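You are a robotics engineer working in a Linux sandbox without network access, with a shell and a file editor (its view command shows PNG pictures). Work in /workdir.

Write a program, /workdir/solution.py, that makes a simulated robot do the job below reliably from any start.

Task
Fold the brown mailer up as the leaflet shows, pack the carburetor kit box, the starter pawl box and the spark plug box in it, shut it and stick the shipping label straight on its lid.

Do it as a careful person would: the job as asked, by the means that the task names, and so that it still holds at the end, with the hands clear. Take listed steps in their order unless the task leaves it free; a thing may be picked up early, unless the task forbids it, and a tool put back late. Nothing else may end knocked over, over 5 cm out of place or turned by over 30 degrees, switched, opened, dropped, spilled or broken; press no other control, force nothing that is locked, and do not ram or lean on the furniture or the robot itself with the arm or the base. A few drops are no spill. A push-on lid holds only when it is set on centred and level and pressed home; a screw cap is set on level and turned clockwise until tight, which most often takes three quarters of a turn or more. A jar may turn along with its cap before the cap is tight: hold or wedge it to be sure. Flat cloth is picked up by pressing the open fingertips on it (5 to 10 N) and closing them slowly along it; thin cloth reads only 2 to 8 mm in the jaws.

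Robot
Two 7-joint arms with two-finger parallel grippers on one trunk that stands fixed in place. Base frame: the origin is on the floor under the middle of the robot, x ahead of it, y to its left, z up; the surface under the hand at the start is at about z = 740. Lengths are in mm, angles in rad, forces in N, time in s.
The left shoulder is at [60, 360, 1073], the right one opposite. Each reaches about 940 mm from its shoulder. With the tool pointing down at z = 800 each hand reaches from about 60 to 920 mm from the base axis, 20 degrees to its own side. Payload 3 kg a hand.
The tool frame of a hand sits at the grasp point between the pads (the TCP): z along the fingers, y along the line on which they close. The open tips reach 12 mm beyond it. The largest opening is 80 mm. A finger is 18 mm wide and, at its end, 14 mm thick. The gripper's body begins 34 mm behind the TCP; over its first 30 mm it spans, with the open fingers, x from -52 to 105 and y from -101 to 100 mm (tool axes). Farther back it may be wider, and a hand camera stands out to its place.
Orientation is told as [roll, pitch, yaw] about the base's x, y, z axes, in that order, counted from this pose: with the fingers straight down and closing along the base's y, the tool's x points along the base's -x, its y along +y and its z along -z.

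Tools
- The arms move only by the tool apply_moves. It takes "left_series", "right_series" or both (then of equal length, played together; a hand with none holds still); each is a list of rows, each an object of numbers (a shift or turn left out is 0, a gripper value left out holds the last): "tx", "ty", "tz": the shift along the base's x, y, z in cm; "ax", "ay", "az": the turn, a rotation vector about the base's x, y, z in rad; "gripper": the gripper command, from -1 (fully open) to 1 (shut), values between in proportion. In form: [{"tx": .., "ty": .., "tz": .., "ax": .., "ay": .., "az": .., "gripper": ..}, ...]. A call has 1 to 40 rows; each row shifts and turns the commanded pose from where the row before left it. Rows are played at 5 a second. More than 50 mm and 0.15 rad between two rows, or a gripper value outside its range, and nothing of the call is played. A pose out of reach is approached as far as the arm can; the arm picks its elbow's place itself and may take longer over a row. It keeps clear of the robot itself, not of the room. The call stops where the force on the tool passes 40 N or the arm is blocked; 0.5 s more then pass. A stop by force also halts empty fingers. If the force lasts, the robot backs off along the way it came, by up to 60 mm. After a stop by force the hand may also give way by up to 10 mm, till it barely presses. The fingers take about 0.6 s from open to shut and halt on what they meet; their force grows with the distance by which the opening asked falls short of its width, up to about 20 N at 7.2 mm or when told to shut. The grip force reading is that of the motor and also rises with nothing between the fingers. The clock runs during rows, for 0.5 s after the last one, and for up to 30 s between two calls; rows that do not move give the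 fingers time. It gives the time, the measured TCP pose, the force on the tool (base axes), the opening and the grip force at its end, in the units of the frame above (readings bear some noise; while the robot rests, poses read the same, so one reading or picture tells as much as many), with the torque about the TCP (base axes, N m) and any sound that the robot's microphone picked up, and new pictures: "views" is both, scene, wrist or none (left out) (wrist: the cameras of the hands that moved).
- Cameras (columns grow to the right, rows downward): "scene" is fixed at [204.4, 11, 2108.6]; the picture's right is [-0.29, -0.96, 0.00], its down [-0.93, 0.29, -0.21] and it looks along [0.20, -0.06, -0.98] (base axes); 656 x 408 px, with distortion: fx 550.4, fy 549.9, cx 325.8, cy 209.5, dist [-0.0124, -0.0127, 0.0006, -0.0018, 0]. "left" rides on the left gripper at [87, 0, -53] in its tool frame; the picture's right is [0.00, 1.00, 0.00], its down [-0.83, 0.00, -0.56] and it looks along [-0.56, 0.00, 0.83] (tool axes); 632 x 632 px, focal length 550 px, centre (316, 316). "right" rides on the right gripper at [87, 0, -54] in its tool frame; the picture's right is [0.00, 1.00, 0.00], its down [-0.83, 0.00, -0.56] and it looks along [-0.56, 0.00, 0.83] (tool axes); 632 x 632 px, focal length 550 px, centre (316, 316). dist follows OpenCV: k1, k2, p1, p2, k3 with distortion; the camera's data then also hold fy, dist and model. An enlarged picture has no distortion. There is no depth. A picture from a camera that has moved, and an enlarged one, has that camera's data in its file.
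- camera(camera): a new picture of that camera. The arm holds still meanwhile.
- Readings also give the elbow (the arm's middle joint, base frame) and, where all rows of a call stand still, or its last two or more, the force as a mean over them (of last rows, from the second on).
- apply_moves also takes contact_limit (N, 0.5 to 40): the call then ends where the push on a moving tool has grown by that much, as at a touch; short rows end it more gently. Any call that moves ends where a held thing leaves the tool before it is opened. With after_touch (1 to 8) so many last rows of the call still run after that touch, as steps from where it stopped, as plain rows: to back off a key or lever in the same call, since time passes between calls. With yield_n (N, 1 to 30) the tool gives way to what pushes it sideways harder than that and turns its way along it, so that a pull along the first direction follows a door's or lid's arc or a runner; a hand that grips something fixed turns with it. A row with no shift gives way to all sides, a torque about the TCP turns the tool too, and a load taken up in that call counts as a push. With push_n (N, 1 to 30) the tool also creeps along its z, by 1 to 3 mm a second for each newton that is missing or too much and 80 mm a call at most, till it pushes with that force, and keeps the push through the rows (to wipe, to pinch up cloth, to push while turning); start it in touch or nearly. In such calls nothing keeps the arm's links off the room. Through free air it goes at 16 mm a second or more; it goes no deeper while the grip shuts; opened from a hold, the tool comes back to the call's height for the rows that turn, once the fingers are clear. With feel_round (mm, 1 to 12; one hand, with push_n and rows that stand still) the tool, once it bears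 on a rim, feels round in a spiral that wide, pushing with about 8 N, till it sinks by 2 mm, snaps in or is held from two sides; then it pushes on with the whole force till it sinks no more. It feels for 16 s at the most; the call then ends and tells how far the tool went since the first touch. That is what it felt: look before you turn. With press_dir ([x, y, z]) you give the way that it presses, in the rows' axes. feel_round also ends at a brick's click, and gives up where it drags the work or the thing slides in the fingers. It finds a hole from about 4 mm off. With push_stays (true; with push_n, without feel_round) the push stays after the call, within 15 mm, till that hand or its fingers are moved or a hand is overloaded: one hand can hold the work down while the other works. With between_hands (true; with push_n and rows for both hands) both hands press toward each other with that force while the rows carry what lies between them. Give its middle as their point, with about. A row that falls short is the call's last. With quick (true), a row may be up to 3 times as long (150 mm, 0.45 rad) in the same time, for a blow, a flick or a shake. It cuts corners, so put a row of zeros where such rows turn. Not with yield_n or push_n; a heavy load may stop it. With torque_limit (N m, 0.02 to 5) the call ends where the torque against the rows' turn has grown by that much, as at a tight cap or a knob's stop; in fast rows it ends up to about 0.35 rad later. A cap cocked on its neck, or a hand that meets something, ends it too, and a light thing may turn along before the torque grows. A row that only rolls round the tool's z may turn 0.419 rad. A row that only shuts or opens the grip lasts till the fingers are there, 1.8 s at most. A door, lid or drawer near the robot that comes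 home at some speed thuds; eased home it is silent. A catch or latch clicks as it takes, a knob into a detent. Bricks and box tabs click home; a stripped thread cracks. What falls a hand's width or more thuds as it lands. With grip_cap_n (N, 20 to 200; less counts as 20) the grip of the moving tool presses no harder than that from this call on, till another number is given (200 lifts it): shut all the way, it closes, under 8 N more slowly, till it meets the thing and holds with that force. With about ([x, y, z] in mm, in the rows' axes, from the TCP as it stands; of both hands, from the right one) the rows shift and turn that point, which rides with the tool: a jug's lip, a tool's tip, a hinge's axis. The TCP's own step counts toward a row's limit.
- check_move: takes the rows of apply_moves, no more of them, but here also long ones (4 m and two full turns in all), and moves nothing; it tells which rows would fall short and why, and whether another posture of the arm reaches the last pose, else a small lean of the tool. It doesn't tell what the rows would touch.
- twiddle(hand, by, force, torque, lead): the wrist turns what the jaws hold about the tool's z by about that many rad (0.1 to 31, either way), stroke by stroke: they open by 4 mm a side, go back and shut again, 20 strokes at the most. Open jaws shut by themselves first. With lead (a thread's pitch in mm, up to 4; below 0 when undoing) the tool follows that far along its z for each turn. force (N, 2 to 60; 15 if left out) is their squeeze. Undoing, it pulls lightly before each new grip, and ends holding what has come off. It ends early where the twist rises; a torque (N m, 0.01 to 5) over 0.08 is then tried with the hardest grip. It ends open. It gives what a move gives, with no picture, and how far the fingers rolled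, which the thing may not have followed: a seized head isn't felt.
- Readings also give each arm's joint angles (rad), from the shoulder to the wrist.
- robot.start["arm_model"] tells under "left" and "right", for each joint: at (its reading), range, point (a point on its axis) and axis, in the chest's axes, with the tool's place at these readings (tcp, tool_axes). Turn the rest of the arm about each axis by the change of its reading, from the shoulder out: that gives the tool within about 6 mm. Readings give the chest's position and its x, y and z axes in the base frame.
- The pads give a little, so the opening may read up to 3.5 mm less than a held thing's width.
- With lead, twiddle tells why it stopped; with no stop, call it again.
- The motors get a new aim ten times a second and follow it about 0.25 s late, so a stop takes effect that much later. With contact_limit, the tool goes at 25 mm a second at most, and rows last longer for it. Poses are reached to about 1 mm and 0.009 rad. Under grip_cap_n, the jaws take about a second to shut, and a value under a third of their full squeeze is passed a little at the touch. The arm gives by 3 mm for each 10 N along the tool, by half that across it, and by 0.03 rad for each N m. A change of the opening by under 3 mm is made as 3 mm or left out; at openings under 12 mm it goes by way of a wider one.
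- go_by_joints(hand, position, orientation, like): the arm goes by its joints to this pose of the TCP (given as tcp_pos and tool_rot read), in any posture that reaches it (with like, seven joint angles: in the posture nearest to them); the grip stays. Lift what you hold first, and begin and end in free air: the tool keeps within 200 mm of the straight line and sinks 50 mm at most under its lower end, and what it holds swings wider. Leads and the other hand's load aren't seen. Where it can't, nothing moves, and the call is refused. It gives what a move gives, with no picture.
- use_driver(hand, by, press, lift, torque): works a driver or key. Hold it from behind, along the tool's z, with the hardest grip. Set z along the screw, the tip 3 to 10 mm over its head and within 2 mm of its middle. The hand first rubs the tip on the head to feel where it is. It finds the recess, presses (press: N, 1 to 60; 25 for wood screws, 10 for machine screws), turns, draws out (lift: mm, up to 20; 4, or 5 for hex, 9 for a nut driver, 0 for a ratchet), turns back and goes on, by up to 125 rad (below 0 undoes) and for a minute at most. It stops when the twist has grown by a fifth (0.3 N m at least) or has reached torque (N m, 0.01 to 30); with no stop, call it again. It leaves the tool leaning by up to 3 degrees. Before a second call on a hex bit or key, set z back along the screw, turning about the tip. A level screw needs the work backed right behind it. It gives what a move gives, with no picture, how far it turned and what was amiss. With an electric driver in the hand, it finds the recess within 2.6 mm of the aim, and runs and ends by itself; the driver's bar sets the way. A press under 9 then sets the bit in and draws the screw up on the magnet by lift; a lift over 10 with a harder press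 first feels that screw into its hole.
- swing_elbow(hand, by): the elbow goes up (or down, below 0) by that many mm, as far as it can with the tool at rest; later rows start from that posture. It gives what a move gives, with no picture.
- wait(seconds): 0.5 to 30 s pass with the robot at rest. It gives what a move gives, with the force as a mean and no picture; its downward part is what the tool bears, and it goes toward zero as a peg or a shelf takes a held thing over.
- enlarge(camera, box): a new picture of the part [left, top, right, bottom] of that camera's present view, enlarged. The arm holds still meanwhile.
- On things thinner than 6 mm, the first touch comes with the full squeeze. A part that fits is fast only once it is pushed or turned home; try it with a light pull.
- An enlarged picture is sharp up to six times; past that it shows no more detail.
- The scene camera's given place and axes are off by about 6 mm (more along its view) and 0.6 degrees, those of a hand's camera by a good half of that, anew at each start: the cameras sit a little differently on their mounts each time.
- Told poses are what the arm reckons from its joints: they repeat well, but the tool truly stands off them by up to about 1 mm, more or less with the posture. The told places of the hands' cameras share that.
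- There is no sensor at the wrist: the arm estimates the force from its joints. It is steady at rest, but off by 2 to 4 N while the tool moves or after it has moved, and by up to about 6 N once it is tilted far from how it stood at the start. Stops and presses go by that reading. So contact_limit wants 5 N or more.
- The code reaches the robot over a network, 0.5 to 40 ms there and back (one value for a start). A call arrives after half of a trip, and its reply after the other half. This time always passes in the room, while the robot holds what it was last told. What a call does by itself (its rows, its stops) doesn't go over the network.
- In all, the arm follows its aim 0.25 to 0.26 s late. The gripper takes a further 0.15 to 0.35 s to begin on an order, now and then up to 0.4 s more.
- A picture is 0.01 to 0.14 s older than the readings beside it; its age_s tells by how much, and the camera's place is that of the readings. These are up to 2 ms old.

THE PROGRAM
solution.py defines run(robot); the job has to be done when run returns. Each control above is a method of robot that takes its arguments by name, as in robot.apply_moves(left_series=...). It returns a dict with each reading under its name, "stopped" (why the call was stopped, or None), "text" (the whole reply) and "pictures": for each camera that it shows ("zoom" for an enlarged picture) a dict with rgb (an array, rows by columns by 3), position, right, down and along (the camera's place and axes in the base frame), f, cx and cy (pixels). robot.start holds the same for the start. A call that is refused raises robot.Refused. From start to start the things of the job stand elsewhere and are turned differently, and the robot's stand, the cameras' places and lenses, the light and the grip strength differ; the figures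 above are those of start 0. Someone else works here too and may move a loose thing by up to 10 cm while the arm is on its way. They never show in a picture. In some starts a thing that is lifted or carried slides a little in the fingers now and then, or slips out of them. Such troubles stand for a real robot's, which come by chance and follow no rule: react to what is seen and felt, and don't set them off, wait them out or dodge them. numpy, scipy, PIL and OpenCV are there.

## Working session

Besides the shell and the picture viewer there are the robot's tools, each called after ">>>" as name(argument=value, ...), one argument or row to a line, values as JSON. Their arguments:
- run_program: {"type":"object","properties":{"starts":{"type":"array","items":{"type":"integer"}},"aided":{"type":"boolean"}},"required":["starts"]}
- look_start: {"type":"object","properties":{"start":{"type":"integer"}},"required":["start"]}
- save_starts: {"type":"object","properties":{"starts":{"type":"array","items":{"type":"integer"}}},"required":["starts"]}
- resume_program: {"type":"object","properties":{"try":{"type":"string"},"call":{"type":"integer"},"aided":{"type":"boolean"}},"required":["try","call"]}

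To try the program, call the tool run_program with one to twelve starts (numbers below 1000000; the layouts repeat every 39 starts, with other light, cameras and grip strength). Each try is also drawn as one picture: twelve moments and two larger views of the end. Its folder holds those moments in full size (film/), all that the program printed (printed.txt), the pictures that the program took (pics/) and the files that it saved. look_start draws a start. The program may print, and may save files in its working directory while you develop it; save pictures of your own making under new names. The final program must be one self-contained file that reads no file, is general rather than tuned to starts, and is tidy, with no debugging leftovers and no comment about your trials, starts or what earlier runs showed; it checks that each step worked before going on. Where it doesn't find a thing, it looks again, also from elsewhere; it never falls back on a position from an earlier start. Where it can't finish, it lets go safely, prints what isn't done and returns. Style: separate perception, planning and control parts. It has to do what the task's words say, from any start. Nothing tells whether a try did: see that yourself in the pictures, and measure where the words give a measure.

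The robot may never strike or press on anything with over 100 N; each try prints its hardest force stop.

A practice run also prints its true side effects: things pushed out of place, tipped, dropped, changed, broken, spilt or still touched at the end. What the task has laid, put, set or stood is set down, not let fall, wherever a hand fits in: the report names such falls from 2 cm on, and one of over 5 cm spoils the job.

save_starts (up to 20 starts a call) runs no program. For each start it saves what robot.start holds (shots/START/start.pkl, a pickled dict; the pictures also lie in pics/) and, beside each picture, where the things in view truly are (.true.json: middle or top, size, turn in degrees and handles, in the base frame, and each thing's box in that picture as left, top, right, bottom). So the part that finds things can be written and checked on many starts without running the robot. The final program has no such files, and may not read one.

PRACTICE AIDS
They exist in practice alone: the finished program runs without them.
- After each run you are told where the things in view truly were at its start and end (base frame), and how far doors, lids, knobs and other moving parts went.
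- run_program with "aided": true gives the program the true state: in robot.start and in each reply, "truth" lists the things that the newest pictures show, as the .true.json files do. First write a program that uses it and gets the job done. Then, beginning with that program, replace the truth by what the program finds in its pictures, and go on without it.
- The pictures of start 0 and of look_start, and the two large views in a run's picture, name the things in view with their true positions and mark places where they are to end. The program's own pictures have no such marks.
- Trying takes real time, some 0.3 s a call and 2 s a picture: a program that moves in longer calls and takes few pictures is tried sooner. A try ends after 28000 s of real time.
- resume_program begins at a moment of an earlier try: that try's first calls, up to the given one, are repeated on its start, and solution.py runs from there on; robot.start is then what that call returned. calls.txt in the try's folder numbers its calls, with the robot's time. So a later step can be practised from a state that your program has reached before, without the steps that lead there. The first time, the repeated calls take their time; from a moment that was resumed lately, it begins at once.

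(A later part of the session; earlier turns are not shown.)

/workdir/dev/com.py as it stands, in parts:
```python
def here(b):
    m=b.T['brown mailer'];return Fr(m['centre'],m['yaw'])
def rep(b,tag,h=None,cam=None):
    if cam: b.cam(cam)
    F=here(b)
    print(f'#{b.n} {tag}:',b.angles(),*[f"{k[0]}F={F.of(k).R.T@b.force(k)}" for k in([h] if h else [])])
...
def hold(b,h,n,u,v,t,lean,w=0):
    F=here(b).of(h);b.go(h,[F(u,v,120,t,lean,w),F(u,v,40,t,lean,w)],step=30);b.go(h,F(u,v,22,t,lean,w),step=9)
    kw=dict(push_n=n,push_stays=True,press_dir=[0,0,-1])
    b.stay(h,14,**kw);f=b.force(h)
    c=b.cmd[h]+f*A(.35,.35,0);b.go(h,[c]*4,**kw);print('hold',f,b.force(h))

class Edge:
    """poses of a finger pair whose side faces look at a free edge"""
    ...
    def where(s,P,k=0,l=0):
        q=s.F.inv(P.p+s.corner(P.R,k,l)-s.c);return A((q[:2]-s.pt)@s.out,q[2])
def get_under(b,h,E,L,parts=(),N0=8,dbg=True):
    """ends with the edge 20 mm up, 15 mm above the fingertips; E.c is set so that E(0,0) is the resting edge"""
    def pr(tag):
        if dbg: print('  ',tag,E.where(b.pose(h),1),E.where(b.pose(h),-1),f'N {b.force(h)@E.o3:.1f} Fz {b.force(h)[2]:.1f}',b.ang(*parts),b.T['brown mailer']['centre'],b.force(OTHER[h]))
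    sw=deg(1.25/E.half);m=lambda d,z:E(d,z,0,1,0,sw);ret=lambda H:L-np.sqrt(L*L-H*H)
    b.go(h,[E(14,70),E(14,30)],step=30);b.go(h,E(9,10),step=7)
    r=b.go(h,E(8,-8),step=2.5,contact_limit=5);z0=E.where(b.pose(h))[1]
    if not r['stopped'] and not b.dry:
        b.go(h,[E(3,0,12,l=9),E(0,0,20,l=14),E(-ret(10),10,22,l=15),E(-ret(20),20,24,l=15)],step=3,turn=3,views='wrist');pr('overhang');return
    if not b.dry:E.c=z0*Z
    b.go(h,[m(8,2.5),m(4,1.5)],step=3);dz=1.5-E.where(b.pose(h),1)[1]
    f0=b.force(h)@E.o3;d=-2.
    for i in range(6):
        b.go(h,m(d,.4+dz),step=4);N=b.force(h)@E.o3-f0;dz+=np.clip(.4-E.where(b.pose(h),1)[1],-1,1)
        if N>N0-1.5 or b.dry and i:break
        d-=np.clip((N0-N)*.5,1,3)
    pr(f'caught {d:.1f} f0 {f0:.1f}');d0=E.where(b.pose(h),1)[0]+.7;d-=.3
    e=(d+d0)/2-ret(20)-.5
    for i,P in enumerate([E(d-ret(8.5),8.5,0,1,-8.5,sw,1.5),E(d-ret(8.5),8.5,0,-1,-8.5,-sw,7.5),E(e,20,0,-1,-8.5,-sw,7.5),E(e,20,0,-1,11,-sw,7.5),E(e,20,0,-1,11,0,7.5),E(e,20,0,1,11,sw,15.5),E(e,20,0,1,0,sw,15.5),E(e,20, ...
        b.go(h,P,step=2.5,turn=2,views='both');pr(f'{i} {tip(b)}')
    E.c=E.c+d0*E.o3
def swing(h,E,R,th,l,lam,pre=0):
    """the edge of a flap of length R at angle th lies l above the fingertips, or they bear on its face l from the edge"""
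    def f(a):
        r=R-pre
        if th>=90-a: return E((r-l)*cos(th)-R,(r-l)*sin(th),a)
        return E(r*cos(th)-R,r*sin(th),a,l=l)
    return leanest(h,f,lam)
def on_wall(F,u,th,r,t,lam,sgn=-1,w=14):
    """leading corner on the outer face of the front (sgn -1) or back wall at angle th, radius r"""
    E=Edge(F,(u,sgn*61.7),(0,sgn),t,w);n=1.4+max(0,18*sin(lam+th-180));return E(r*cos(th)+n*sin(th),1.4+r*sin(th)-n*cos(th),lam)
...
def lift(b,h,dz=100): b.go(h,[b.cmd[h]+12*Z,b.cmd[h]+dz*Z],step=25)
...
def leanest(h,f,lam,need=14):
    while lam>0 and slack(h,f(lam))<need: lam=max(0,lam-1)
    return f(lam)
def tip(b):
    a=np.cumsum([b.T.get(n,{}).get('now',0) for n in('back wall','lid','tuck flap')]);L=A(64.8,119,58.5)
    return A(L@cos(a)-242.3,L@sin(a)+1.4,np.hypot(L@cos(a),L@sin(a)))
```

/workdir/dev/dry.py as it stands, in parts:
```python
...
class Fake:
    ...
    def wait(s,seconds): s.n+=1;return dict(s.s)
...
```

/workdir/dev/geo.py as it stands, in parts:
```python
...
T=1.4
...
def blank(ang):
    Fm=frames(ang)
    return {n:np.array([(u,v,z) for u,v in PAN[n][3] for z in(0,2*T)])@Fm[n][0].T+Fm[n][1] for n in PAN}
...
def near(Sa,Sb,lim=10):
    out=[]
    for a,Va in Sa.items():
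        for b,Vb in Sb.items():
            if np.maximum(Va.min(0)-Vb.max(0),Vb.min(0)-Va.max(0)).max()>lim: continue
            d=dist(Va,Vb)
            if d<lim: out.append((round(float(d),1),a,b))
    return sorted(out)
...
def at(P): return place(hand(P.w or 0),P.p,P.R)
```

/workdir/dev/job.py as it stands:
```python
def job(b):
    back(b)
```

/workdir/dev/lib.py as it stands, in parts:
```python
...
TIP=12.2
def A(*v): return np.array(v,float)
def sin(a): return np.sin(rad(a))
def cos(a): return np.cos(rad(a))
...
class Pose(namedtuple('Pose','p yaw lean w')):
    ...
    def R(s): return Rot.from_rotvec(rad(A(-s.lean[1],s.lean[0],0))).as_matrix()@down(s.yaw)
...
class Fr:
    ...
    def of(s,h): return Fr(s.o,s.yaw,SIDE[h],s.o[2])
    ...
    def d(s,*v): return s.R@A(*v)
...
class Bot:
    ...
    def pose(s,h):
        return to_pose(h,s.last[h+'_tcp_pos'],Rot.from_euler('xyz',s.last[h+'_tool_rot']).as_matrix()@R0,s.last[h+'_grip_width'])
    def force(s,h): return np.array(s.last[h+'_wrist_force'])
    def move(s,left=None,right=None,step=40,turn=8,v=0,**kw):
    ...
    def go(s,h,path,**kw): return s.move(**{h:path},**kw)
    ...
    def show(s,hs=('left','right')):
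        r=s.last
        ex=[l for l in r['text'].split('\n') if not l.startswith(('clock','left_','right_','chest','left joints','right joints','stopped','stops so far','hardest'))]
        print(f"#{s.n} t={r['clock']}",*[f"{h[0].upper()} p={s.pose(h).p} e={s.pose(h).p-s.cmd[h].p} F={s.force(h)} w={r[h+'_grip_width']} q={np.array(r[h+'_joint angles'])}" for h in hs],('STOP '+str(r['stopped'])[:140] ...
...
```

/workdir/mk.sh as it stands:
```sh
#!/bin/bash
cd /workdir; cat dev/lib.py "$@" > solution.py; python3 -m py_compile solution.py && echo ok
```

>>> resume_program(
  try="041_start24",
  call=28,
  aided=true,
)

```text
start 24: the program ran to its end; ended at 126 s after 31 calls; force stops 1, the hardest at 40 N; side effects: po box is still touched; po box lid is still touched; picture: runs/046_start24/film.png
truly, at the start (base frame, mm): brown mailer middle [501.0, -9.0, 741.0], turned -89.0 degrees; carburetor kit box middle [618.0, 336.0, 748.0], turned 94.0 degrees; brown mailer inside top [505.0, -9.0, 743.0], turned -89.0 degrees; starter pawl box middle [731.0, 319.0, 748.0], turned 43.0 degrees; spark plug box middle [448.0, 355.0, 751.0], turned -173.0 degrees; shipping label middle [490.0, -388.0, 815.0], turned -67.0 degrees; brown mailer right outer wall middle [504.0, -140.0, 741.0], turned to 0.0 degrees (shut 90.0, open 0.0); brown mailer right back ear middle [596.0, -130.0, 741.0], turned to 0.0 degrees (shut 90.0, open 0.0); brown mailer right wall top middle [505.0, -176.0, 741.0], turned to 0.0 degrees (shut 90.0, open 0.0); brown mailer left inner wall middle [496.0, 193.0, 741.0], turned to 0.0 degrees (shut 90.0, open 0.0); brown mailer right inner wall middle [505.0, -211.0, 741.0], turned to 0.0 degrees (shut 90.0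, open 0.0); brown mailer back wall middle [595.0, -7.0, 741.0], turned to -0.0 degrees (shut 90.0, open 0.0); brown mailer left wall top middle [497.0, 158.0, 741.0], turned to 0.0 degrees (shut 90.0, open 0.0); brown mailer right lid wing middle [691.0, -116.0, 741.0], turned to 0.0 degrees (shut 90.0, open 0.0); brown mailer front wall middle [407.0, -11.0, 741.0], turned to 0.0 degrees (shut 90.0, open 0.0); brown mailer left outer wall middle [498.0, 122.0, 741.0], turned to 0.0 degrees (shut 90.0, open 0.0)
truly, at the end (base frame, mm): brown mailer middle [431.0, 30.0, 741.0], turned -91.0 degrees; carburetor kit box middle [618.0, 336.0, 748.0], turned 94.0 degrees; starter pawl box middle [731.0, 319.0, 748.0], turned 43.0 degrees; spark plug box middle [448.0, 355.0, 751.0], turned -173.0 degrees; shipping label middle [490.0, -388.0, 815.0], turned -67.0 degrees; brown mailer lid middle [513.0, 28.0, 803.0], turned to 117.5 degrees (shut 90.0, open 0.0); brown mailer front wall middle [367.0, 31.0, 774.0], turned to 84.7 degrees (shut 90.0, open 0.0); brown mailer back wall middle [524.0, 28.0, 751.0], turned to 16.7 degrees (shut 90.0, open 0.0); brown mailer left lid wing middle [515.0, 139.0, 804.0], turned to 0.0 degrees (shut 90.0, open 0.0); brown mailer left back ear middle [526.0, 150.0, 750.0], turned to 0.0 degrees (shut 90.0, open 0.0); brown mailer tuck flap middle [452.0, 29.0, 867.0], turned to -0.6 degrees (shut 90.0, open 0.0); brown mailer left front ear middle [367.0, 154.0, 772.0], turned to -6.6 degrees (shut 90.0, open 0.0); brown mailer left outer wall middle [435.0, 161.0, 741.0], turned to 0.0 degrees (shut 90.0, open 0.0); brown mailer right lid wing middle [510.0, -83.0, 804.0], turned to 0.0 degrees (shut 90.0, open 0.0); brown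 mailer left wall top middle [435.0, 197.0, 742.0], turned to -0.0 degrees (shut 90.0, open 0.0); brown mailer right outer wall middle [428.0, -101.0, 741.0], turned to 0.0 degrees (shut 90.0, open 0.0)
truly, parts that move: brown mailer right outer wall turns from 90 (shut) to 0 (open) degrees: 0 at the start, 0 to 0 on the way, 0 at the end; brown mailer right back ear turns from 90 (shut) to 0 (open) degrees: 0 at the start, 0 to 0 on the way, 0 at the end; brown mailer right wall top turns from 90 (shut) to 0 (open) degrees: 0 at the start, 0 to 0 on the way, 0 at the end; brown mailer left inner wall turns from 90 (shut) to 0 (open) degrees: 0 at the start, 0 to 0 on the way, -0 at the end; brown mailer right inner wall turns from 90 (shut) to 0 (open) degrees: 0 at the start, 0 to 0 on the way, -0 at the end; brown mailer back wall turns from 90 (shut) to 0 (open) degrees: -0 at the start, -0 to 76.5 on the way, 16.7 at the end; brown mailer left wall top turns from 90 (shut) to 0 (open) degrees: 0 at the start, 0 to 0 on the way, -0 at the end; brown mailer right lid wing turns from 90 (shut) to 0 (open) degrees: 0 at the start, 0 to 0 on the way, 0 at the end
3] [0.8 7.5] [-1.4  1.6] N 8.3 Fz 0.6 [0.4, 1.1, -0.0] [439.0, 30.0, 741.0] [-1.6 -0.7 17.5]
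   2 [ -0.6  17.5 242.3] [ 0.6 18.3] [-1.6 12.4] N 4.7 Fz 0.9 [2.2, 2.2, -0.0] [439.0, 30.0, 741.0] [-2.2 -1.4 19. ]
   3 [ -0.4  15.3 242.3] [0.5 4.5] [-1.8 12. ] N 6.3 Fz 0.0 [1.6, 2.3, 0.0] [439.0, 30.0, 741.0] [-1.9 -1.  18.7]
   4 [ -0.3  13.3 242.3] [-1.   4.6] [-1.  12.3] N 7.3 Fz 0.5 [1.2, 2.2, 0.0] [439.0, 30.0, 741.0] [-2.3 -1.  19. ]
   5 [ -0.3  13.  242.3] [-1.4  4.8] [ 0.9 12.5] N 5.1 Fz 0.0 [1.2, 2.1, 0.0] [439.0, 30.0, 741.0] [-2.3 -1.  18.8]
   6 [ -0.3  13.5 242.3] [-1.5  4.8] [1.  4.7] N 2.6 Fz 1.3 [1.4, 2.0, 0.0] [439.0, 30.0, 741.0] [-2.3 -1.6 19.3]
   7 [ -0.4  13.9 242.3] [-1.3  5. ] [-1.3  5. ] N 6.0 Fz 1.2 [1.5, 2.0, 0.0] [439.0, 30.0, 741.0] [-2.4 -1.6 19.4]
#21 (7, 10) [-4.5 26.3] [ -2.5  34.8 242.1]: Lfe=-7 back=4 front=85 lid=5 tuck=1 | [438.0, 30.0, 741.0] -92.0 t0 lF=[1.2 3.7 1. ]
#22 (15,) [-9.7 48.1] [ -7.   56.5 241.7]: Lfe=-7 back=7 front=85 lid=8 tuck=2 | [438.0, 30.0, 741.0] -92.0 t0 lF=[0.4 4.8 0.3]
#23 (20, 25) [-25.   89.4] [-21.8  97.6 240.6]: Lfe=-7 Rfe=-7 back=13 front=85 lid=13 tuck=5 | [438.0, 30.0, 741.0] -92.0 t0 lF=[-2.2  3.2 -1.3]
#24 (30, 35) [-46.9 127.7] [-43.7 134.7 239.1]: Lfe=-7 back=19 front=85 lid=19 tuck=5 | [438.0, 30.0, 742.0] -92.0 t0 lF=[-1.1  2.1  0.1]
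#25 (40, 50) [-90.5 176.5] [-86.8 181.7 238. ]: Lfe=-7 back=32 front=85 lid=22 tuck=5 | [438.0, 30.0, 742.0] -92.0 t0 lF=[-0.   2.2 -0.3]
#26 (55, 60, 65, 75) [-187.5  204.8] [-183.9  232.4  238.3]: Lfe=-7 back=59 front=85 lid=22 tuck=4 | [438.0, 30.0, 741.0] -92.0 t0 lF=[-0.4  2.2  1.2]
#27 (85, 92) [-249.6  212.4] [-253.7  239.8  238.7]: Lfe=-7 back=76 front=85 lid=21 tuck=4 | [438.0, 30.0, 741.0] -92.0 t0 lF=[-1.6  0.9 -0.1]
#28 (8, 160): Lfe=-7 back=44 front=85 lid=64 tuck=2 | [438.0, 30.0, 741.0] -92.0 t0 lF=[1.  1.6 4.1]
#29 (22, 110): Lfe=-7 back=30 front=85 lid=84 tuck=1 | [438.0, 30.0, 741.0] -92.0 t0 lF=[-1.8  2.7  1.1]
#30 (30, 70): Lfe=-7 back=22 front=85 lid=101 tuck=1 | [438.0, 30.0, 741.0] -92.0 t0 lF=[0.7 2.4 3.1]
#31 t=125.5 L p=[535.   57.4 801.5] e=[16.2  0.1  0.5] F=[ 1.  -0.7  3.7] w=14.2 q=[-0.4  1.3  1.2  1.5 -0.7  1.6 -2.2] STOP stopped in row 7 (right hand): the force on the tool passed its limit at 40 N (the readings are from after the stop); the commanded pose is 
ENDED stopped in row 7 (right hand): the force on the tool passed its limit at 40 N (the readings are from after the stop); the commanded pose is now the measured one
```

```bash
cd /workdir && python3 - <<'E'
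s=open('dev/com.py').read()
old=s[s.index("    for i,P in enumerate([E(d-ret(8.5)"):s.index("    E.c=E.c+d0*E.o3")]
new='''    b.go(h,[E(d-ret(8.5),8.5,0,1,-8.5,sw,1.5),E(d-ret(8.5),8.5,0,-1,-8.5,-sw,6.5),E(e,20,0,-1,-8.5,-sw,6),E(e,20,0,-1,11,-sw,5),E(e,20,0,1,11,sw,12),E(e,20,0,1,0,sw,11),E(e,20,0,0,0,0,11)],step=2.5,turn=2,views='both');pr(f'walked {tip(b)}')
'''
s=s.replace(old,new)
open('dev/com.py','w').write(s)
E
cat > dev/back.py <<'E'
def back(b):
    F=here(b);L=F.of('left');P=['back wall','lid','tuck flap']
    b.go('left',[L(230,-80,170,180),L(260,100,170,180),L(130,290,120,180)]);b.go('right',[F(60,20,170,120,(5,10)),F(30,-10,170,0,(0,-5))])
    hold(b,'right',18,-20,-30,0,(0,-10));h='left';F=here(b).of(h)
    E=Edge(F,(30,304),(0,1),180);R=242.3;get_under(b,h,E,R,P)
    lam=lambda th:np.interp(th,(5,20,55),(0,22,35))
    for ths in((7,10,15),(20,25,30,35),(40,50,55,60,65,75),(85,95,105)):
        b.go(h,[swing(h,E,R,th,np.interp(th,(10,55,60,70),(11,6,7,30)),lam(th),np.interp(th,(7,20),(.5,-.5))) for th in ths],step=8,views='both');rep(b,f'{ths} {E.where(b.pose(h))} {tip(b)}',h)
    b.wait(5)
    b.go(h,[swing(h,E,R,th,28,lam(th),-3) for th in(90,75,65,55,45)],step=15,views='scene');rep(b,'free')
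    G=Edge(F,(30,61.7),(0,1),180);a,c=b.T['back wall']['now'],b.T['lid']['now']
    if b.dry:a,c=50,10
    k=64.8*A(cos(a),sin(a));e=A(cos(a+c),sin(a+c));n=A(e[1],-e[0]);top=k+177*e;p0=k+e*(30-k[1]+55*e[0])/e[1]+55*n
    b.go(h,[leanest(h,lambda l:G(*q,l),35) for q in(top-25*e+62*n,top-80*e+60*n,p0)],step=15,views='both');rep(b,f'behind {top} {p0} {b.cmd[h].lean}',h)
    W=lambda th,r=56:on_wall(F,30,th,r,180,np.interp(th,(125,145),(40,36)),1)
    for ths in((80,),(90,100,110),(120,130),(140,),(145,),(150,)):
        b.go(h,[W(th) for th in ths],step=5,views='both');rep(b,f'{ths} {b.force("right")}',h)
    b.wait(12);rep(b,'held',h,'scene')
    b.go(h,[W(th) for th in(130,110,90,70)]+[G(100,45,30),leanest(h,lambda l:G(160,160,l),20)],step=10);rep(b,'free',h,'scene')
    b.go('right',b.cmd['right']+F.d(0,0,100),step=20);rep(b,'free',h,'scene')
E
./mk.sh dev/com.py dev/back.py dev/job.py && python3 dev/dry.py 24 runs/042_start24/first.pkl -q | cut -c1-200
```

```text
ok
   DRY call 1: {'hands body/body': (25.8, 4)} [-0.5  1.3  1.4  1.9 -0.8  1.2 -1.9] [-0.5  1.1  1.1  1.5 -1.   1.2 -2.4]
   DRY call 17: {'hands f+/l7': (18.0, 14)} [ 0.2  0.7  0.6  2.2 -1.1  0.5  1.8] [-0.6  1.1  1.4  1.9 -0.6  1.6 -2.1]
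   DRY call 23: {'hands blk/blk': (23.9, 3)} [ 0.2  0.7  0.6  2.2 -1.1  0.5  1.8] [-0.5  1.3  1.2  1.8 -0.7  1.5 -2.1]
   DRY call 24: {'hands blk/blk': (13.3, 1)} [ 0.2  0.7  0.6  2.2 -1.1  0.5  1.8] [-0.5  1.3  1.2  1.8 -0.8  1.4 -2.1]
   DRY call 25: {'hands blk/blk': (8.6, 0)} [ 0.2  0.7  0.6  2.2 -1.1  0.5  1.8] [-0.5  1.3  1.2  1.8 -0.8  1.4 -2.1]
   DRY call 26: {'hands blk/blk': (6.2, 0)} [ 0.2  0.7  0.6  2.2 -1.1  0.5  1.8] [-0.5  1.3  1.2  1.8 -0.8  1.4 -2.1]
   DRY call 29: {'hands blk/blk': (15.1, 0)} [ 0.2  0.7  0.6  2.2 -1.1  0.5  1.8] [-0.2  1.2  1.2  1.1 -0.8  1.6 -2.4]
dry done 32 calls {'right': [-0.01, 0.42, 0.87, 2.28, -0.83, 0.62, 1.53], 'left': [-0.2, 1.21, 1.18, 1.15, -0.82, 1.64, -2.36]}
```

```bash
cd /workdir && sed -i 's/(125,145),(40,36)/(125,145),(40,38)/' dev/back.py && ./mk.sh dev/com.py dev/back.py dev/job.py
```

```text
ok
```

>>> resume_program(
  try="041_start24",
  call=28,
  aided=true,
)

```text
start 24: the program ran to its end; ended at 156 s after 32 calls; force stops 0; side effects: none; picture: runs/047_start24/film.png
truly, at the start (base frame, mm): brown mailer middle [501.0, -9.0, 741.0], turned -89.0 degrees; carburetor kit box middle [618.0, 336.0, 748.0], turned 94.0 degrees; brown mailer inside top [505.0, -9.0, 743.0], turned -89.0 degrees; starter pawl box middle [731.0, 319.0, 748.0], turned 43.0 degrees; spark plug box middle [448.0, 355.0, 751.0], turned -173.0 degrees; shipping label middle [490.0, -388.0, 815.0], turned -67.0 degrees; brown mailer right outer wall middle [504.0, -140.0, 741.0], turned to 0.0 degrees (shut 90.0, open 0.0); brown mailer right back ear middle [596.0, -130.0, 741.0], turned to 0.0 degrees (shut 90.0, open 0.0); brown mailer right wall top middle [505.0, -176.0, 741.0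], turned to 0.0 degrees (shut 90.0, open 0.0); brown mailer left inner wall middle [496.0, 193.0, 741.0], turned to 0.0 degrees (shut 90.0, open 0.0); brown mailer right inner wall middle [505.0, -211.0, 741.0], turned to 0.0 degrees (shut 90.0, open 0.0); brown mailer back wall middle [595.0, -7.0, 741.0], turned to -0.0 degrees (shut 90.0, open 0.0); brown mailer left wall top middle [497.0, 158.0, 741.0], turned to 0.0 degrees (shut 90.0, open 0.0); brown mailer right lid wing middle [691.0, -116.0, 741.0], turned to 0.0 degrees (shut 90.0, open 0.0); brown mailer front wall middle [407.0, -11.0, 741.0], turned to 0.0 degrees (shut 90.0, open 0.0); brown mailer left outer wall middle [498.0, 122.0, 741.0], turned to 0.0 degrees (shut 90.0, open 0.0)
truly, at the end (base frame, mm): brown mailer middle [438.0, 29.0, 741.0], turned -91.0 degrees; brown mailer inside top [442.0, 29.0, 743.0], turned -91.0 degrees; starter pawl box middle [731.0, 319.0, 748.0], turned 43.0 degrees; spark plug box middle [448.0, 355.0, 751.0], turned -173.0 degrees; shipping label middle [490.0, -388.0, 815.0], turned -67.0 degrees; brown mailer tuck flap middle [606.0, 26.0, 923.0], turned to -1.4 degrees (shut 90.0, open 0.0); brown mailer front wall middle [374.0, 31.0, 774.0], turned to 84.9 degrees (shut 90.0, open 0.0); brown mailer back wall middle [508.0, 28.0, 773.0], turned to 74.9 degrees (shut 90.0, open 0.0); brown mailer left front ear middle [374.0, 153.0, 772.0], turned to -6.5 degrees (shut 90.0, open 0.0); brown mailer lid middle [553.0, 27.0, 852.0], turned to -21.5 degrees (shut 90.0, open 0.0); brown mailer left lid wing middle [555.0, 138.0, 853.0], turned to 0.0 degrees (shut 90.0, open 0.0); brown mailer left outer wall middle [441.0, 160.0, 742.0], turned to 0.0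 degrees (shut 90.0, open 0.0); brown mailer left back ear middle [511.0, 150.0, 771.0], turned to -1.1 degrees (shut 90.0, open 0.0); brown mailer right front ear middle [368.0, -91.0, 772.0], turned to -6.5 degrees (shut 90.0, open 0.0); brown mailer left wall top middle [442.0, 196.0, 742.0], turned to -0.0 degrees (shut 90.0, open 0.0); brown mailer right outer wall middle [436.0, -102.0, 742.0], turned to 0.0 degrees (shut 90.0, open 0.0)
truly, parts that move: brown mailer right outer wall turns from 90 (shut) to 0 (open) degrees: 0 at the start, 0 to 0 on the way, 0 at the end; brown mailer right back ear turns from 90 (shut) to 0 (open) degrees: 0 at the start, -5.4 to 0 on the way, -5.4 at the end; brown mailer right wall top turns from 90 (shut) to 0 (open) degrees: 0 at the start, 0 to 0 on the way, 0 at the end; brown mailer left inner wall turns from 90 (shut) to 0 (open) degrees: 0 at the start, 0 to 0 on the way, -0 at the end; brown mailer right inner wall turns from 90 (shut) to 0 (open) degrees: 0 at the start, 0 to 0 on the way, -0 at the end; brown mailer back wall turns from 90 (shut) to 0 (open) degrees: -0 at the start, -0 to 137.4 on the way, 74.9 at the end; brown mailer left wall top turns from 90 (shut) to 0 (open) degrees: 0 at the start, 0 to 0 on the way, -0 at the end; brown mailer right lid wing turns from 90 (shut) to 0 (open) degrees: 0 at the start, 0 to 0 on the way, 0 at the end
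hold [-0.4 -4.7 18.7] [ 0.2 -0.2 19.5]
   caught -3.2 f0 -0.0 [-0.5  0.7] [1.8 0.7] N 6.7 Fz -1.1 [None, 0.2, -0.0] [440.0, 29.0, 741.0] [ 0.5  0.5 17.2]
   walked [ -0.8  20.2 242.2] [-1.9  9.1] [-1.8  9.1] N 4.1 Fz 0.9 [2.5, 2.6, 0.2] [438.0, 29.0, 741.0] [-2.3 -1.1 17.8]
#14 (7, 10, 15) [-10.   52.7] [ -7.6  59.5 241.8]: Lfe=-7 Rfe=-7 back=8 front=85 lid=7 tuck=2 | [438.0, 29.0, 741.0] -92.0 t0 lF=[-0.8  5.2  0.6]
#15 (20, 25, 30, 35) [-45.8 131.3] [-43.5 136.2 240.2]: Lfe=-7 Rfe=-7 back=22 front=85 lid=15 tuck=5 | [438.0, 29.0, 742.0] -92.0 t0 lF=[-1.4  1.6  0.1]
#16 (40, 50, 55, 60, 65, 75) [-187.2  205.7] [-182.4  234.2  240.4]: Lfe=-7 Rfe=-7 back=64 front=85 lid=15 tuck=4 | [439.0, 29.0, 741.0] -91.0 t0 lF=[-0.6  2.5 -1.5]
#17 (85, 95, 105) [-294.1  206.1] [-297.4  236.5  241.4]: Lfe=-7 Rfe=-7 back=98 front=85 lid=10 tuck=-10 | [439.0, 29.0, 741.0] -91.0 t0 lF=[-0.2  8.2 -0.1]
#19 free: Lfe=-7 Rfe=-7 back=50 front=85 lid=4 | [439.0, 30.0, 741.0] -91.0 t0
#20 behind [147.7 191.3] [96. 30.] [35.  -1.2]: Lfe=-7 Rfe=-7 back=50 front=85 lid=4 | [439.0, 30.0, 741.0] -91.0 t0 lF=[-1.5  1.8  0.4]
#21 (80,) [-2.   0.1 17.7]: Lfe=-7 Rfe=-7 back=81 front=85 lid=5 | [439.0, 30.0, 741.0] -91.0 t0 lF=[-0.5  1.7 -0.1]
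#22 (90, 100, 110) [-1.5  0.2 17.2]: Lfe=-6 Rfe=-6 back=105 front=85 lid=-2 | [439.0, 30.0, 741.0] -91.0 t0 lF=[-1.2  4.9  1.6]
#23 (120, 130) [-1.2  0.2 17.5]: Lfe=-6 Rfe=-6 back=123 front=85 lid=-27 | [439.0, 30.0, 741.0] -91.0 t0 lF=[-1.   9.   6.9]
#24 (140,) [-1.   0.3 17.4]: Lfe=-6 Rfe=-6 back=134 front=85 lid=-41 | [439.0, 30.0, 741.0] -91.0 t0 lF=[-0.4  6.5  9.4]
#25 (145,) [-1.4  0.2 17.4]: Lbe=-2 Lfe=-6 Rbe=-2 Rfe=-6 back=136 front=85 lid=-43 | [439.0, 30.0, 741.0] -91.0 t0 lF=[ 0.9  7.4 12.4]
#26 (150,) [-1.7  0.4 16.7]: Lbe=-4 Lfe=-6 Rbe=-4 back=137 front=85 lid=-45 | [439.0, 30.0, 741.0] -91.0 t0 lF=[ 1.7  9.9 15.4]
#28 held: Lbe=-5 Lfe=-6 Rbe=-5 back=137 front=85 lid=-45 | [439.0, 30.0, 741.0] -91.0 t0 lF=[ 1.2  7.7 16.7]
#30 free: Lbe=-1 Lfe=-6 Rfe=-6 back=75 front=85 lid=-22 tuck=-1 | [439.0, 30.0, 741.0] -91.0 t0 lF=[-1.1  2.  -0.2]
#32 free: Lbe=-1 Lfe=-6 Rfe=-6 back=75 front=85 lid=-22 tuck=-1 | [438.0, 29.0, 741.0] -91.0 t0 lF=[-1.3  1.9  0.4]
```

```bash
cd /workdir && cat > dev/ears.py <<'E'
def on_ear(F,sgn,wall,eps,gap=0):
    """a finger on the outside of the front (sgn -1) or back ear, folded by eps"""
    s,c=cos(wall),sin(wall);up=A(0,sgn*s,c);inw=A(0,-sgn*c,s);al=cos(eps)*X+sin(eps)*inw;n=sin(eps)*X-cos(eps)*inw
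    p=A(95.3,sgn*61.7,1.4)+32*up+np.interp(eps,(90,130),(41,47))*al+(1.4+gap)*n;z=30
    if sgn<0: return F(*(p+n*(13.3*abs(n[0])+9*abs(n[1])))[:2],z)
    lam=np.interp(eps,(30,100),(30,8));e=min(max(eps,0),90)
    return F(*(p-(p[2]-z)*lam/57*al)[:2],z,90-e,lam*A(cos(e),-sin(e)),80,(np.interp(eps,(85,100),(0,-9)),-40,TIP))
def fold_ear(b,h,sgn,top=150):
    F=here(b).of(h);w='back' if sgn>0 else 'front';wall=b.T[w+' wall']['now'];name=f'{h} {w} ear'
    P=lambda e,g=0:on_ear(F,sgn,wall,e,g);S=P(-8,7);ax=-S.R[:,2]
    b.go(h,[S+ax*130,S+ax*50],step=35);b.go(h,S,step=12)
    for es in((0,15,30,45),(60,75,90),(105,120,135,top)):
        b.go(h,[P(e) for e in es],step=8,views='both');rep(b,f'{name} {es}',h)
    b.wait(12)
    b.go(h,[P(e) for e in(130,110,90,70)]+[P(70,6)],step=12);b.go(h,b.cmd[h]-b.cmd[h].R[:,2]*110,step=30,views='both');rep(b,'free',h)
def ears(b,h):
    o=OTHER[h];G=here(b).of(o);F=here(b).of(h)
    b.move(**{o:G(200,-10,150,90,(18,0),80),h:F(230,20,170,90,(20,0),80)})
    hold(b,o,12,185,0,90,(18,0),80)
    fold_ear(b,h,1);b.go(h,F(150,-60,150,0));fold_ear(b,h,-1);lift(b,o,130)
E
cat > /tmp/e.py <<'E'
import sys;sys.path.insert(0,'/workdir/dev')
from geo import *
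exec(open('/workdir/dev/ears.py').read())
for back,lid in((75,-22),(88,-10),(88,5)):
  print('back',back,'lid',lid)
  for sgn in(1,-1):
    out=[]
    for e in(-8,0,15,30,45,60,75,90,105,120,135,150):
        nm='bearR' if sgn>0 else 'fearR'
        B=blank({'front':85,'back':back,'lid':lid,nm:e,'bear':85*(sgn<0)});P=on_ear(G,sgn,back if sgn>0 else 85,e,7*(e<0));H=at(P)
        n=near(H,B,12);own=[x for x in n if x[2]==nm and x[1][0]=='f'];oth=[x for x in n if x not in own]
        out.append(f"{e}:{own[0][0] if own else ''}/{oth[0] if oth else ''}")
    print(' ',*out)
E
python3 /tmp/e.py
```

```text
back 75 lid -22
  -8:1.6/(12.0, 'body', 'wingR') 0:-4.5/(11.9, 'body', 'wingR') 15:-3.7/(4.6, 'body', 'fearR') 30:-2.8/(-2.9, 'body', 'fearR') 45:-2.1/(-2.6, 'body', 'front') 60:-1.2/(-2.3, 'cam', 'fearR') 75:-0.5/(1.2, 'cam', 'front') 90:0.0/(7.6, 'cam', 'front') 105:-0.9/ 120:-1.6/ 135:-2.0/ 150:-1.9/(10.9, 'cam', 'front')
  -8:5.2/(10.6, 'body', 'front') 0:-3.9/(10.3, 'body', 'front') 15:-6.6/(10.3, 'body', 'front') 30:-8.5/(10.3, 'body', 'front') 45:-8.9/(10.3, 'body', 'front') 60:-7.7/(10.3, 'body', 'front') 75:-7.5/(11.9, 'body', 'fearR') 90:-9.9/(11.9, 'body', 'fearR') 105:-7.4/(11.9, 'body', 'fearR') 120:-4.7/ 135:-2.3/ 150:-0.5/
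back 88 lid -10
  -8:4.5/ 0:-0.6/ 15:-0.5/(5.8, 'body', 'fearR') 30:-0.5/(-2.5, 'body', 'fearR') 45:-0.4/(-2.6, 'body', 'front') 60:-0.3/(0.4, 'body', 'front') 75:-0.1/(4.0, 'cam', 'front') 90:0.0/(9.2, 'blk', 'lid') 105:-0.0/ 120:-0.1/(10.3, 'blk', 'lid') 135:-0.1/(4.7, 'blk', 'lid') 150:-0.1/(-4.4, 'blk', 'lid')
  -8:5.2/(10.6, 'body', 'front') 0:-3.9/(10.3, 'body', 'front') 15:-6.6/(10.3, 'body', 'front') 30:-8.5/(10.3, 'body', 'front') 45:-8.9/(10.3, 'body', 'front') 60:-7.7/(10.3, 'body', 'front') 75:-7.5/(11.9, 'body', 'fearR') 90:-9.9/(11.9, 'body', 'fearR') 105:-7.4/(11.9, 'body', 'fearR') 120:-4.7/ 135:-2.3/ 150:-0.5/
back 88 lid 5
  -8:4.5/(5.1, 'blk', 'wingR') 0:-0.6/ 15:-0.5/(5.8, 'body', 'fearR') 30:-0.5/(-2.5, 'body', 'fearR') 45:-0.4/(-2.6, 'body', 'front') 60:-0.3/(0.4, 'body', 'front') 75:-0.1/(4.0, 'cam', 'front') 90:0.0/(1.4, 'blk', 'lid') 105:-0.0/(5.3, 'blk', 'lid') 120:-0.1/(3.3, 'blk', 'lid') 135:-0.1/(-2.4, 'blk', 'lid') 150:-0.1/(-11.8, 'blk', 'lid')
  -8:5.2/(10.6, 'body', 'front') 0:-3.9/(10.3, 'body', 'front') 15:-6.6/(10.3, 'body', 'front') 30:-8.5/(10.3, 'body', 'front') 45:-8.9/(10.3, 'body', 'front') 60:-7.7/(10.3, 'body', 'front') 75:-7.5/(11.9, 'body', 'fearR') 90:-9.9/(11.9, 'body', 'fearR') 105:-7.4/(11.9, 'body', 'fearR') 120:-4.7/ 135:-2.3/ 150:-0.5/
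```

```bash
cd /workdir && sed -i 's/(1.4+gap)\*n;z=30/(1.4+gap)*n;z=35/; s/lam=np.interp(eps,(30,100),(30,8))/lam=np.interp(eps,(0,30,60,100,150),(30,19,11,9,14))/; s/A(95.3,sgn\*61.7,1.4)+32\*up/A(95.3,sgn*61.7,1.4)+(34-38*s*sin(eps))*up/' dev/ears.py && python3 /tmp/e.py
```

```text
back 75 lid -22
  -8:1.7/(10.3, 'body', 'wingR') 0:-5.3/(10.8, 'body', 'wingR') 15:-5.1/(11.4, 'body', 'fearR') 30:-4.5/(8.1, 'body', 'front') 45:-3.6/(8.6, 'body', 'front') 60:-2.5/(10.7, 'body', 'front') 75:-1.3/ 90:0.0/ 105:-0.1/ 120:-0.2/ 135:-0.2/(9.7, 'cam', 'front') 150:-0.2/(4.9, 'cam', 'front')
  -8:5.7/ 0:-3.3/ 15:-5.1/ 30:-6.5/ 45:-6.1/ 60:-4.8/ 75:-4.6/ 90:-7.0/ 105:-4.6/ 120:-2.2/ 135:-0.2/ 150:-0.1/
back 88 lid -10
  -8:4.4/ 0:-0.7/ 15:-0.6/(10.7, 'f+u', 'fearR') 30:-0.6/(7.0, 'f+u', 'fearR') 45:-0.5/(8.6, 'body', 'front') 60:-0.3/(10.7, 'body', 'front') 75:-0.2/ 90:0.0/(9.0, 'blk', 'lid') 105:-0.0/ 120:-0.0/ 135:-0.0/(11.2, 'cam', 'front') 150:-0.0/(4.1, 'blk', 'lid')
  -8:5.7/ 0:-3.3/ 15:-5.1/ 30:-6.5/ 45:-6.1/ 60:-4.8/ 75:-4.6/ 90:-7.0/ 105:-4.6/ 120:-2.2/ 135:-0.2/ 150:-0.1/
back 88 lid 5
  -8:4.4/(4.6, 'blk', 'wingR') 0:-0.7/ 15:-0.6/(10.2, 'body', 'wingR') 30:-0.6/(6.2, 'body', 'wingR') 45:-0.5/(7.1, 'body', 'wingR') 60:-0.3/(9.4, 'blk', 'lid') 75:-0.2/(3.5, 'blk', 'lid') 90:0.0/(0.1, 'blk', 'lid') 105:-0.0/(7.2, 'blk', 'lid') 120:-0.0/(6.8, 'blk', 'lid') 135:-0.0/(2.6, 'blk', 'lid') 150:-0.0/(-5.2, 'blk', 'lid')
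  -8:5.7/ 0:-3.3/ 15:-5.1/ 30:-6.5/ 45:-6.1/ 60:-4.8/ 75:-4.6/ 90:-7.0/ 105:-4.6/ 120:-2.2/ 135:-0.2/ 150:-0.1/
```

```bash
cd /workdir && cat > dev/side.py <<'E'
def via(b,h,P,z=275,step=45):
    up=lambda Q:Q+Z*max(0,740+z+TIP-Q.p[2])
    b.go(h,[up(b.cmd[h]),up(P),P],step=step)
def on_side(F,phi,beta,l,lam,w):
    """the inner finger at the side strip whose outer wall stands at phi and whose inner wall is bent by beta"""
    e=lambda a:A(cos(a),sin(a));psi=phi+beta;edge=A(99,1.4)+65*e(phi)+6.5*e(phi+beta/2)+61.8*e(psi)
    if psi<90-lam: q,at=edge,(0,w/2+13.3,TIP-l)
    else: q,at=edge-l*e(psi)+1.4*e(psi-90),(0,w/2+13.3*(psi<180-lam),TIP)
    return F(q[0],0,q[1],0,(lam,0),w,at)
def side(b,h):
    o=OTHER[h];G=here(b).of(o);F=here(b).of(h)
    pin=lambda r,w,z=36:G(99-39*cos(r)+z*sin(r),-61.7,39*sin(r)+z*cos(r),90,(10+r,0),w)
    b.move(**{o:pin(0,40,130),h:F(260,0,150,0,(20,0),36)})
    b.go(o,[pin(0,40,70),pin(0,36)],step=15);b.go(o,[pin(0,18)]*2+[pin(0,8)]*3+[pin(0,0)]*4,views='both');rep(b,f'pinched {b.last[o+"_grip_width"]}',o)
    b.go(o,[pin(r,0) for r in(4,8,12)],turn=2,views='both');rep(b,f'rolled {b.T.get(h+" inner wall",{}).get("handles")}',o)
    E=lambda u,z:F(u,0,z,0,(20,0),36,(0,18+13.3,TIP-16))
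    b.go(h,[E(250,90),E(242,65)],step=15);b.go(h,E(224,65),step=5,views='both');rep(b,'touch',h)
    b.move(**{o:[pin(r,0) for r in(8,4,0)],h:[E(u,65) for u in(223,220,216)]},turn=2,views='both');rep(b,'lowered',h)
    for ks in([(35,15,16,20,36),(45,25,16,20,36)],[(60,35,18,15,36),(75,45,20,10,36),(90,55,22,5,36)],[(91,70,22,0,46),(91,88,22,0,58)],[(91,100,22,0,58),(91,115,22,0,52),(91,135,22,0,42)],[(91,150,22,0,32),(90,162,22,0,22)]):
        b.go(h,[on_side(F,*k) for k in ks],step=6,views='both');rep(b,f'{ks[-1]}',h)
    for w in(14,0):
        b.go(h,[F(95.8,0,26,0,w=w)]*5,views='both');rep(b,f'w {b.last[h+"_grip_width"]}',h);b.show([h])
    b.go(h,[F(95.8,0,26,0,w=30)]*4,views='both');rep(b,'open',h);b.go(h,F(95.8,0,140,0,w=30),step=20)
    b.go(o,[pin(0,30)]*4+[pin(0,30,130)],step=20,views='both');rep(b,'free',h,'scene')
E
cat > dev/job.py <<'E'
def job(b):
    F=here(b);via(b,'left',F.of('left')(230,20,170,90,(20,0),80))
    ears(b,'left');ears(b,'right')
E
sed -i 's/b.move(\*\*{o:G(200,-10,150,90,(18,0),80),h:F(230,20,170,90,(20,0),80)})/b.move(**{o:[G(200,-40,170,45,(10,0),80),G(200,-10,150,90,(18,0),80)],h:[F(230,-20,170,70,(15,0),80),F(230,20,170,90,(20,0),80)]})/' dev/ears.py
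./mk.sh dev/com.py dev/ears.py dev/side.py dev/job.py && python3 dev/dry.py 24 runs/047_start24/last.pkl -q | cut -c1-200
```

```text
ok
dry done 47 calls {'right': [0.02, -0.04, 0.63, 2.63, 0.04, 0.54, 0.63], 'left': [1.44, -0.31, -1.23, 2.75, 0.05, 0.43, -1.41]}
```

>>> resume_program(
  try="047_start24",
  call=60,
  aided=true,
)

```text
start 24: the program ran to its end; ended at 291 s after 47 calls; force stops 0; side effects: none; picture: runs/048_start24/film.png
truly, at the start (base frame, mm): brown mailer middle [501.0, -9.0, 741.0], turned -89.0 degrees; carburetor kit box middle [618.0, 336.0, 748.0], turned 94.0 degrees; brown mailer inside top [505.0, -9.0, 743.0], turned -89.0 degrees; starter pawl box middle [731.0, 319.0, 748.0], turned 43.0 degrees; spark plug box middle [448.0, 355.0, 751.0], turned -173.0 degrees; shipping label middle [490.0, -388.0, 815.0], turned -67.0 degrees; brown mailer right outer wall middle [504.0, -140.0, 741.0], turned to 0.0 degrees (shut 90.0, open 0.0); brown mailer right back ear middle [596.0, -130.0, 741.0], turned to 0.0 degrees (shut 90.0, open 0.0); brown mailer right wall top middle [505.0, -176.0, 741.0], turned to 0.0 degrees (shut 90.0, open 0.0); brown mailer left inner wall middle [496.0, 193.0, 741.0], turned to 0.0 degrees (shut 90.0, open 0.0); brown mailer right inner wall middle [505.0, -211.0, 741.0], turned to 0.0 degrees (shut 90.0, open 0.0); brown mailer back wall middle [595.0, -7.0, 741.0], turned to -0.0 degrees (shut 90.0, open 0.0); brown mailer left wall top middle [497.0, 158.0, 741.0], turned to 0.0 degrees (shut 90.0, open 0.0); brown mailer right lid wing middle [691.0, -116.0, 741.0], turned to 0.0 degrees (shut 90.0, open 0.0); brown mailer front wall middle [407.0, -11.0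, 741.0], turned to 0.0 degrees (shut 90.0, open 0.0); brown mailer left outer wall middle [498.0, 122.0, 741.0], turned to 0.0 degrees (shut 90.0, open 0.0)
truly, at the end (base frame, mm): brown mailer middle [500.0, 27.0, 742.0], turned -89.0 degrees; carburetor kit box middle [618.0, 336.0, 748.0], turned 94.0 degrees; brown mailer inside top [504.0, 27.0, 743.0], turned -89.0 degrees; starter pawl box middle [731.0, 319.0, 748.0], turned 43.0 degrees; shipping label middle [490.0, -388.0, 815.0], turned -67.0 degrees; brown mailer right front ear middle [441.0, -97.0, 773.0], turned to 3.2 degrees (shut 90.0, open 0.0); brown mailer left front ear middle [435.0, 148.0, 773.0], turned to 3.7 degrees (shut 90.0, open 0.0); brown mailer left wall top middle [496.0, 194.0, 742.0], turned to -0.1 degrees (shut 90.0, open 0.0); brown mailer left inner wall middle [495.0, 229.0, 741.0], turned to 0.1 degrees (shut 90.0, open 0.0); brown mailer left back ear middle [546.0, 125.0, 781.0], turned to 87.6 degrees (shut 90.0, open 0.0); brown mailer left outer wall middle [497.0, 158.0, 742.0], turned to 0.0 degrees (shut 90.0, open 0.0); brown mailer left lid wing middle [626.0, 142.0, 846.0], turned to 0.0 degrees (shut 90.0, open 0.0); brown mailer front wall middle [436.0, 26.0, 774.0], turned to 85.1 degrees (shut 90.0, open 0.0); brown mailer right outer wall middle [504.0, -104.0, 742.0], turned to 0.0 degrees (shut 90.0, open 0.0); brown mailer right wall top middle [504.0, -139.0, 742.0], turned to 1.0 degrees (shut 90.0, open 0.0); brown mailer right back ear middle [550.0, -66.0, 781.0], turned to 90.4 degrees (shut 90.0, open 0.0)
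truly, parts that move: brown mailer right outer wall turns from 90 (shut) to 0 (open) degrees: 0 at the start, -0.8 to 0.6 on the way, 0 at the end; brown mailer right back ear turns from 90 (shut) to 0 (open) degrees: 0 at the start, -1.1 to 152 on the way, 90.4 at the end; brown mailer right wall top turns from 90 (shut) to 0 (open) degrees: 0 at the start, -0.1 to 1 on the way, 1 at the end; brown mailer left inner wall turns from 90 (shut) to 0 (open) degrees: 0 at the start, 0 to 1 on the way, 0.1 at the end; brown mailer right inner wall turns from 90 (shut) to 0 (open) degrees: 0 at the start, 0 to 0.2 on the way, 0.2 at the end; brown mailer back wall turns from 90 (shut) to 0 (open) degrees: -0 at the start, -0 to 83.6 on the way, 67.9 at the end; brown mailer left wall top turns from 90 (shut) to 0 (open) degrees: 0 at the start, -0.1 to 1.6 on the way, -0.1 at the end; brown mailer right lid wing turns from 90 (shut) to 0 (open) degrees: 0 at the start, 0 to 0 on the way, 0 at the end
hold [-0.5 -1.  12.9] [-0.4  1.3 12.6]
#9 left back ear (0, 15, 30, 45): Lbe=42 Lfe=-6 Rbe=-1 Rfe=-6 | [438.0, 29.0, 742.0] -91.0 t0 lF=[1.2 1.7 1.6]
#10 left back ear (60, 75, 90): Lbe=90 Lfe=-6 Rbe=-1 Rfe=-6 back=83 front=85 | [438.0, 29.0, 742.0] -91.0 t0 lF=[1.3 1.2 0.3]
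#11 left back ear (105, 120, 135, 150): Lbe=147 Rbe=-1 Rfe=-6 back=71 front=85 lid=-22 | [438.0, 29.0, 742.0] -91.0 t0 lF=[0.  0.8 2. ]
#14 free: Lbe=88 Lfe=-6 Rbe=-1 Rfe=-6 lid=-22 | [438.0, 29.0, 742.0] -91.0 t0 lF=[-0.8  0.9  1.4]
#18 left front ear (0, 15, 30, 45): Lbe=88 Lfe=18 Linner=0 Louter=-2 Ltop=1 Rbe=-1 Rfe=-6 | [443.0, 28.0, 742.0] -92.0 t0 lF=[ 2.7 -1.7 -0.4]
#19 left front ear (60, 75, 90): Lbe=88 Lfe=6 Louter=-2 Ltop=2 Rbe=-1 Rfe=-6 Router=1 front=120 | [457.0, 23.0, 743.0] -97.0 t1 lF=[ 1.7 -2.1  2. ]
#20 left front ear (105, 120, 135, 150): Lbe=88 Lfe=2 Ltop=1 Rbe=-1 Rfe=-6 front=115 | [460.0, 22.0, 742.0] -98.0 t0 lF=[0.7 0.7 1.3]
#23 free: Lbe=88 Lfe=4 Rbe=-1 Rfe=-6 front=85 | [464.0, 22.0, 742.0] -99.0 t0 lF=[-0.3  1.2  0.6]
hold [-3.1  0.4 11.9] [-1.   0.2 13.7]
#32 right back ear (0, 15, 30, 45): Lbe=88 Lfe=4 Rbe=39 Rfe=-6 back=84 | [464.0, 22.0, 742.0] -99.0 t0 rF=[ 0.6  1.3 -1.2]
#33 right back ear (60, 75, 90): Lbe=88 Lfe=4 Rbe=90 back=82 front=85 lid=-22 | [464.0, 22.0, 742.0] -99.0 t0 rF=[-0.4 -0.3  0.3]
#34 right back ear (105, 120, 135, 150): Lbe=88 Lfe=4 Rbe=152 back=68 front=86 lid=-22 | [464.0, 22.0, 742.0] -99.0 t0 rF=[-0.6 -1.8  0.6]
#37 free: Lbe=88 Lfe=4 Rbe=91 Rfe=-6 front=85 lid=-22 | [464.0, 22.0, 742.0] -99.0 t0 rF=[-0.7  0.5 -0.7]
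#41 right front ear (0, 15, 30, 45): Lbe=88 Lfe=4 Rbe=90 Rfe=15 Router=-1 Rtop=1 front=100 | [471.0, 23.0, 742.0] -97.0 t0 rF=[ 1.4 -2.7  0.3]
#42 right front ear (60, 75, 90): Lbe=88 Lfe=4 Rbe=90 Rfe=5 Rtop=1 front=106 | [491.0, 26.0, 742.0] -91.0 t0 rF=[ 2.8 -2.6 -0.9]
#43 right front ear (105, 120, 135, 150): Lbe=88 Lfe=4 Rbe=90 Rfe=3 Rtop=1 back=68 front=98 | [497.0, 28.0, 742.0] -90.0 t0 rF=[-0.1 -0.2  0.7]
#46 free: Lbe=88 Lfe=4 Rbe=90 Rfe=3 Rtop=1 front=85 | [501.0, 27.0, 742.0] -89.0 t0 rF=[-1.   0.8 -0.9]
```

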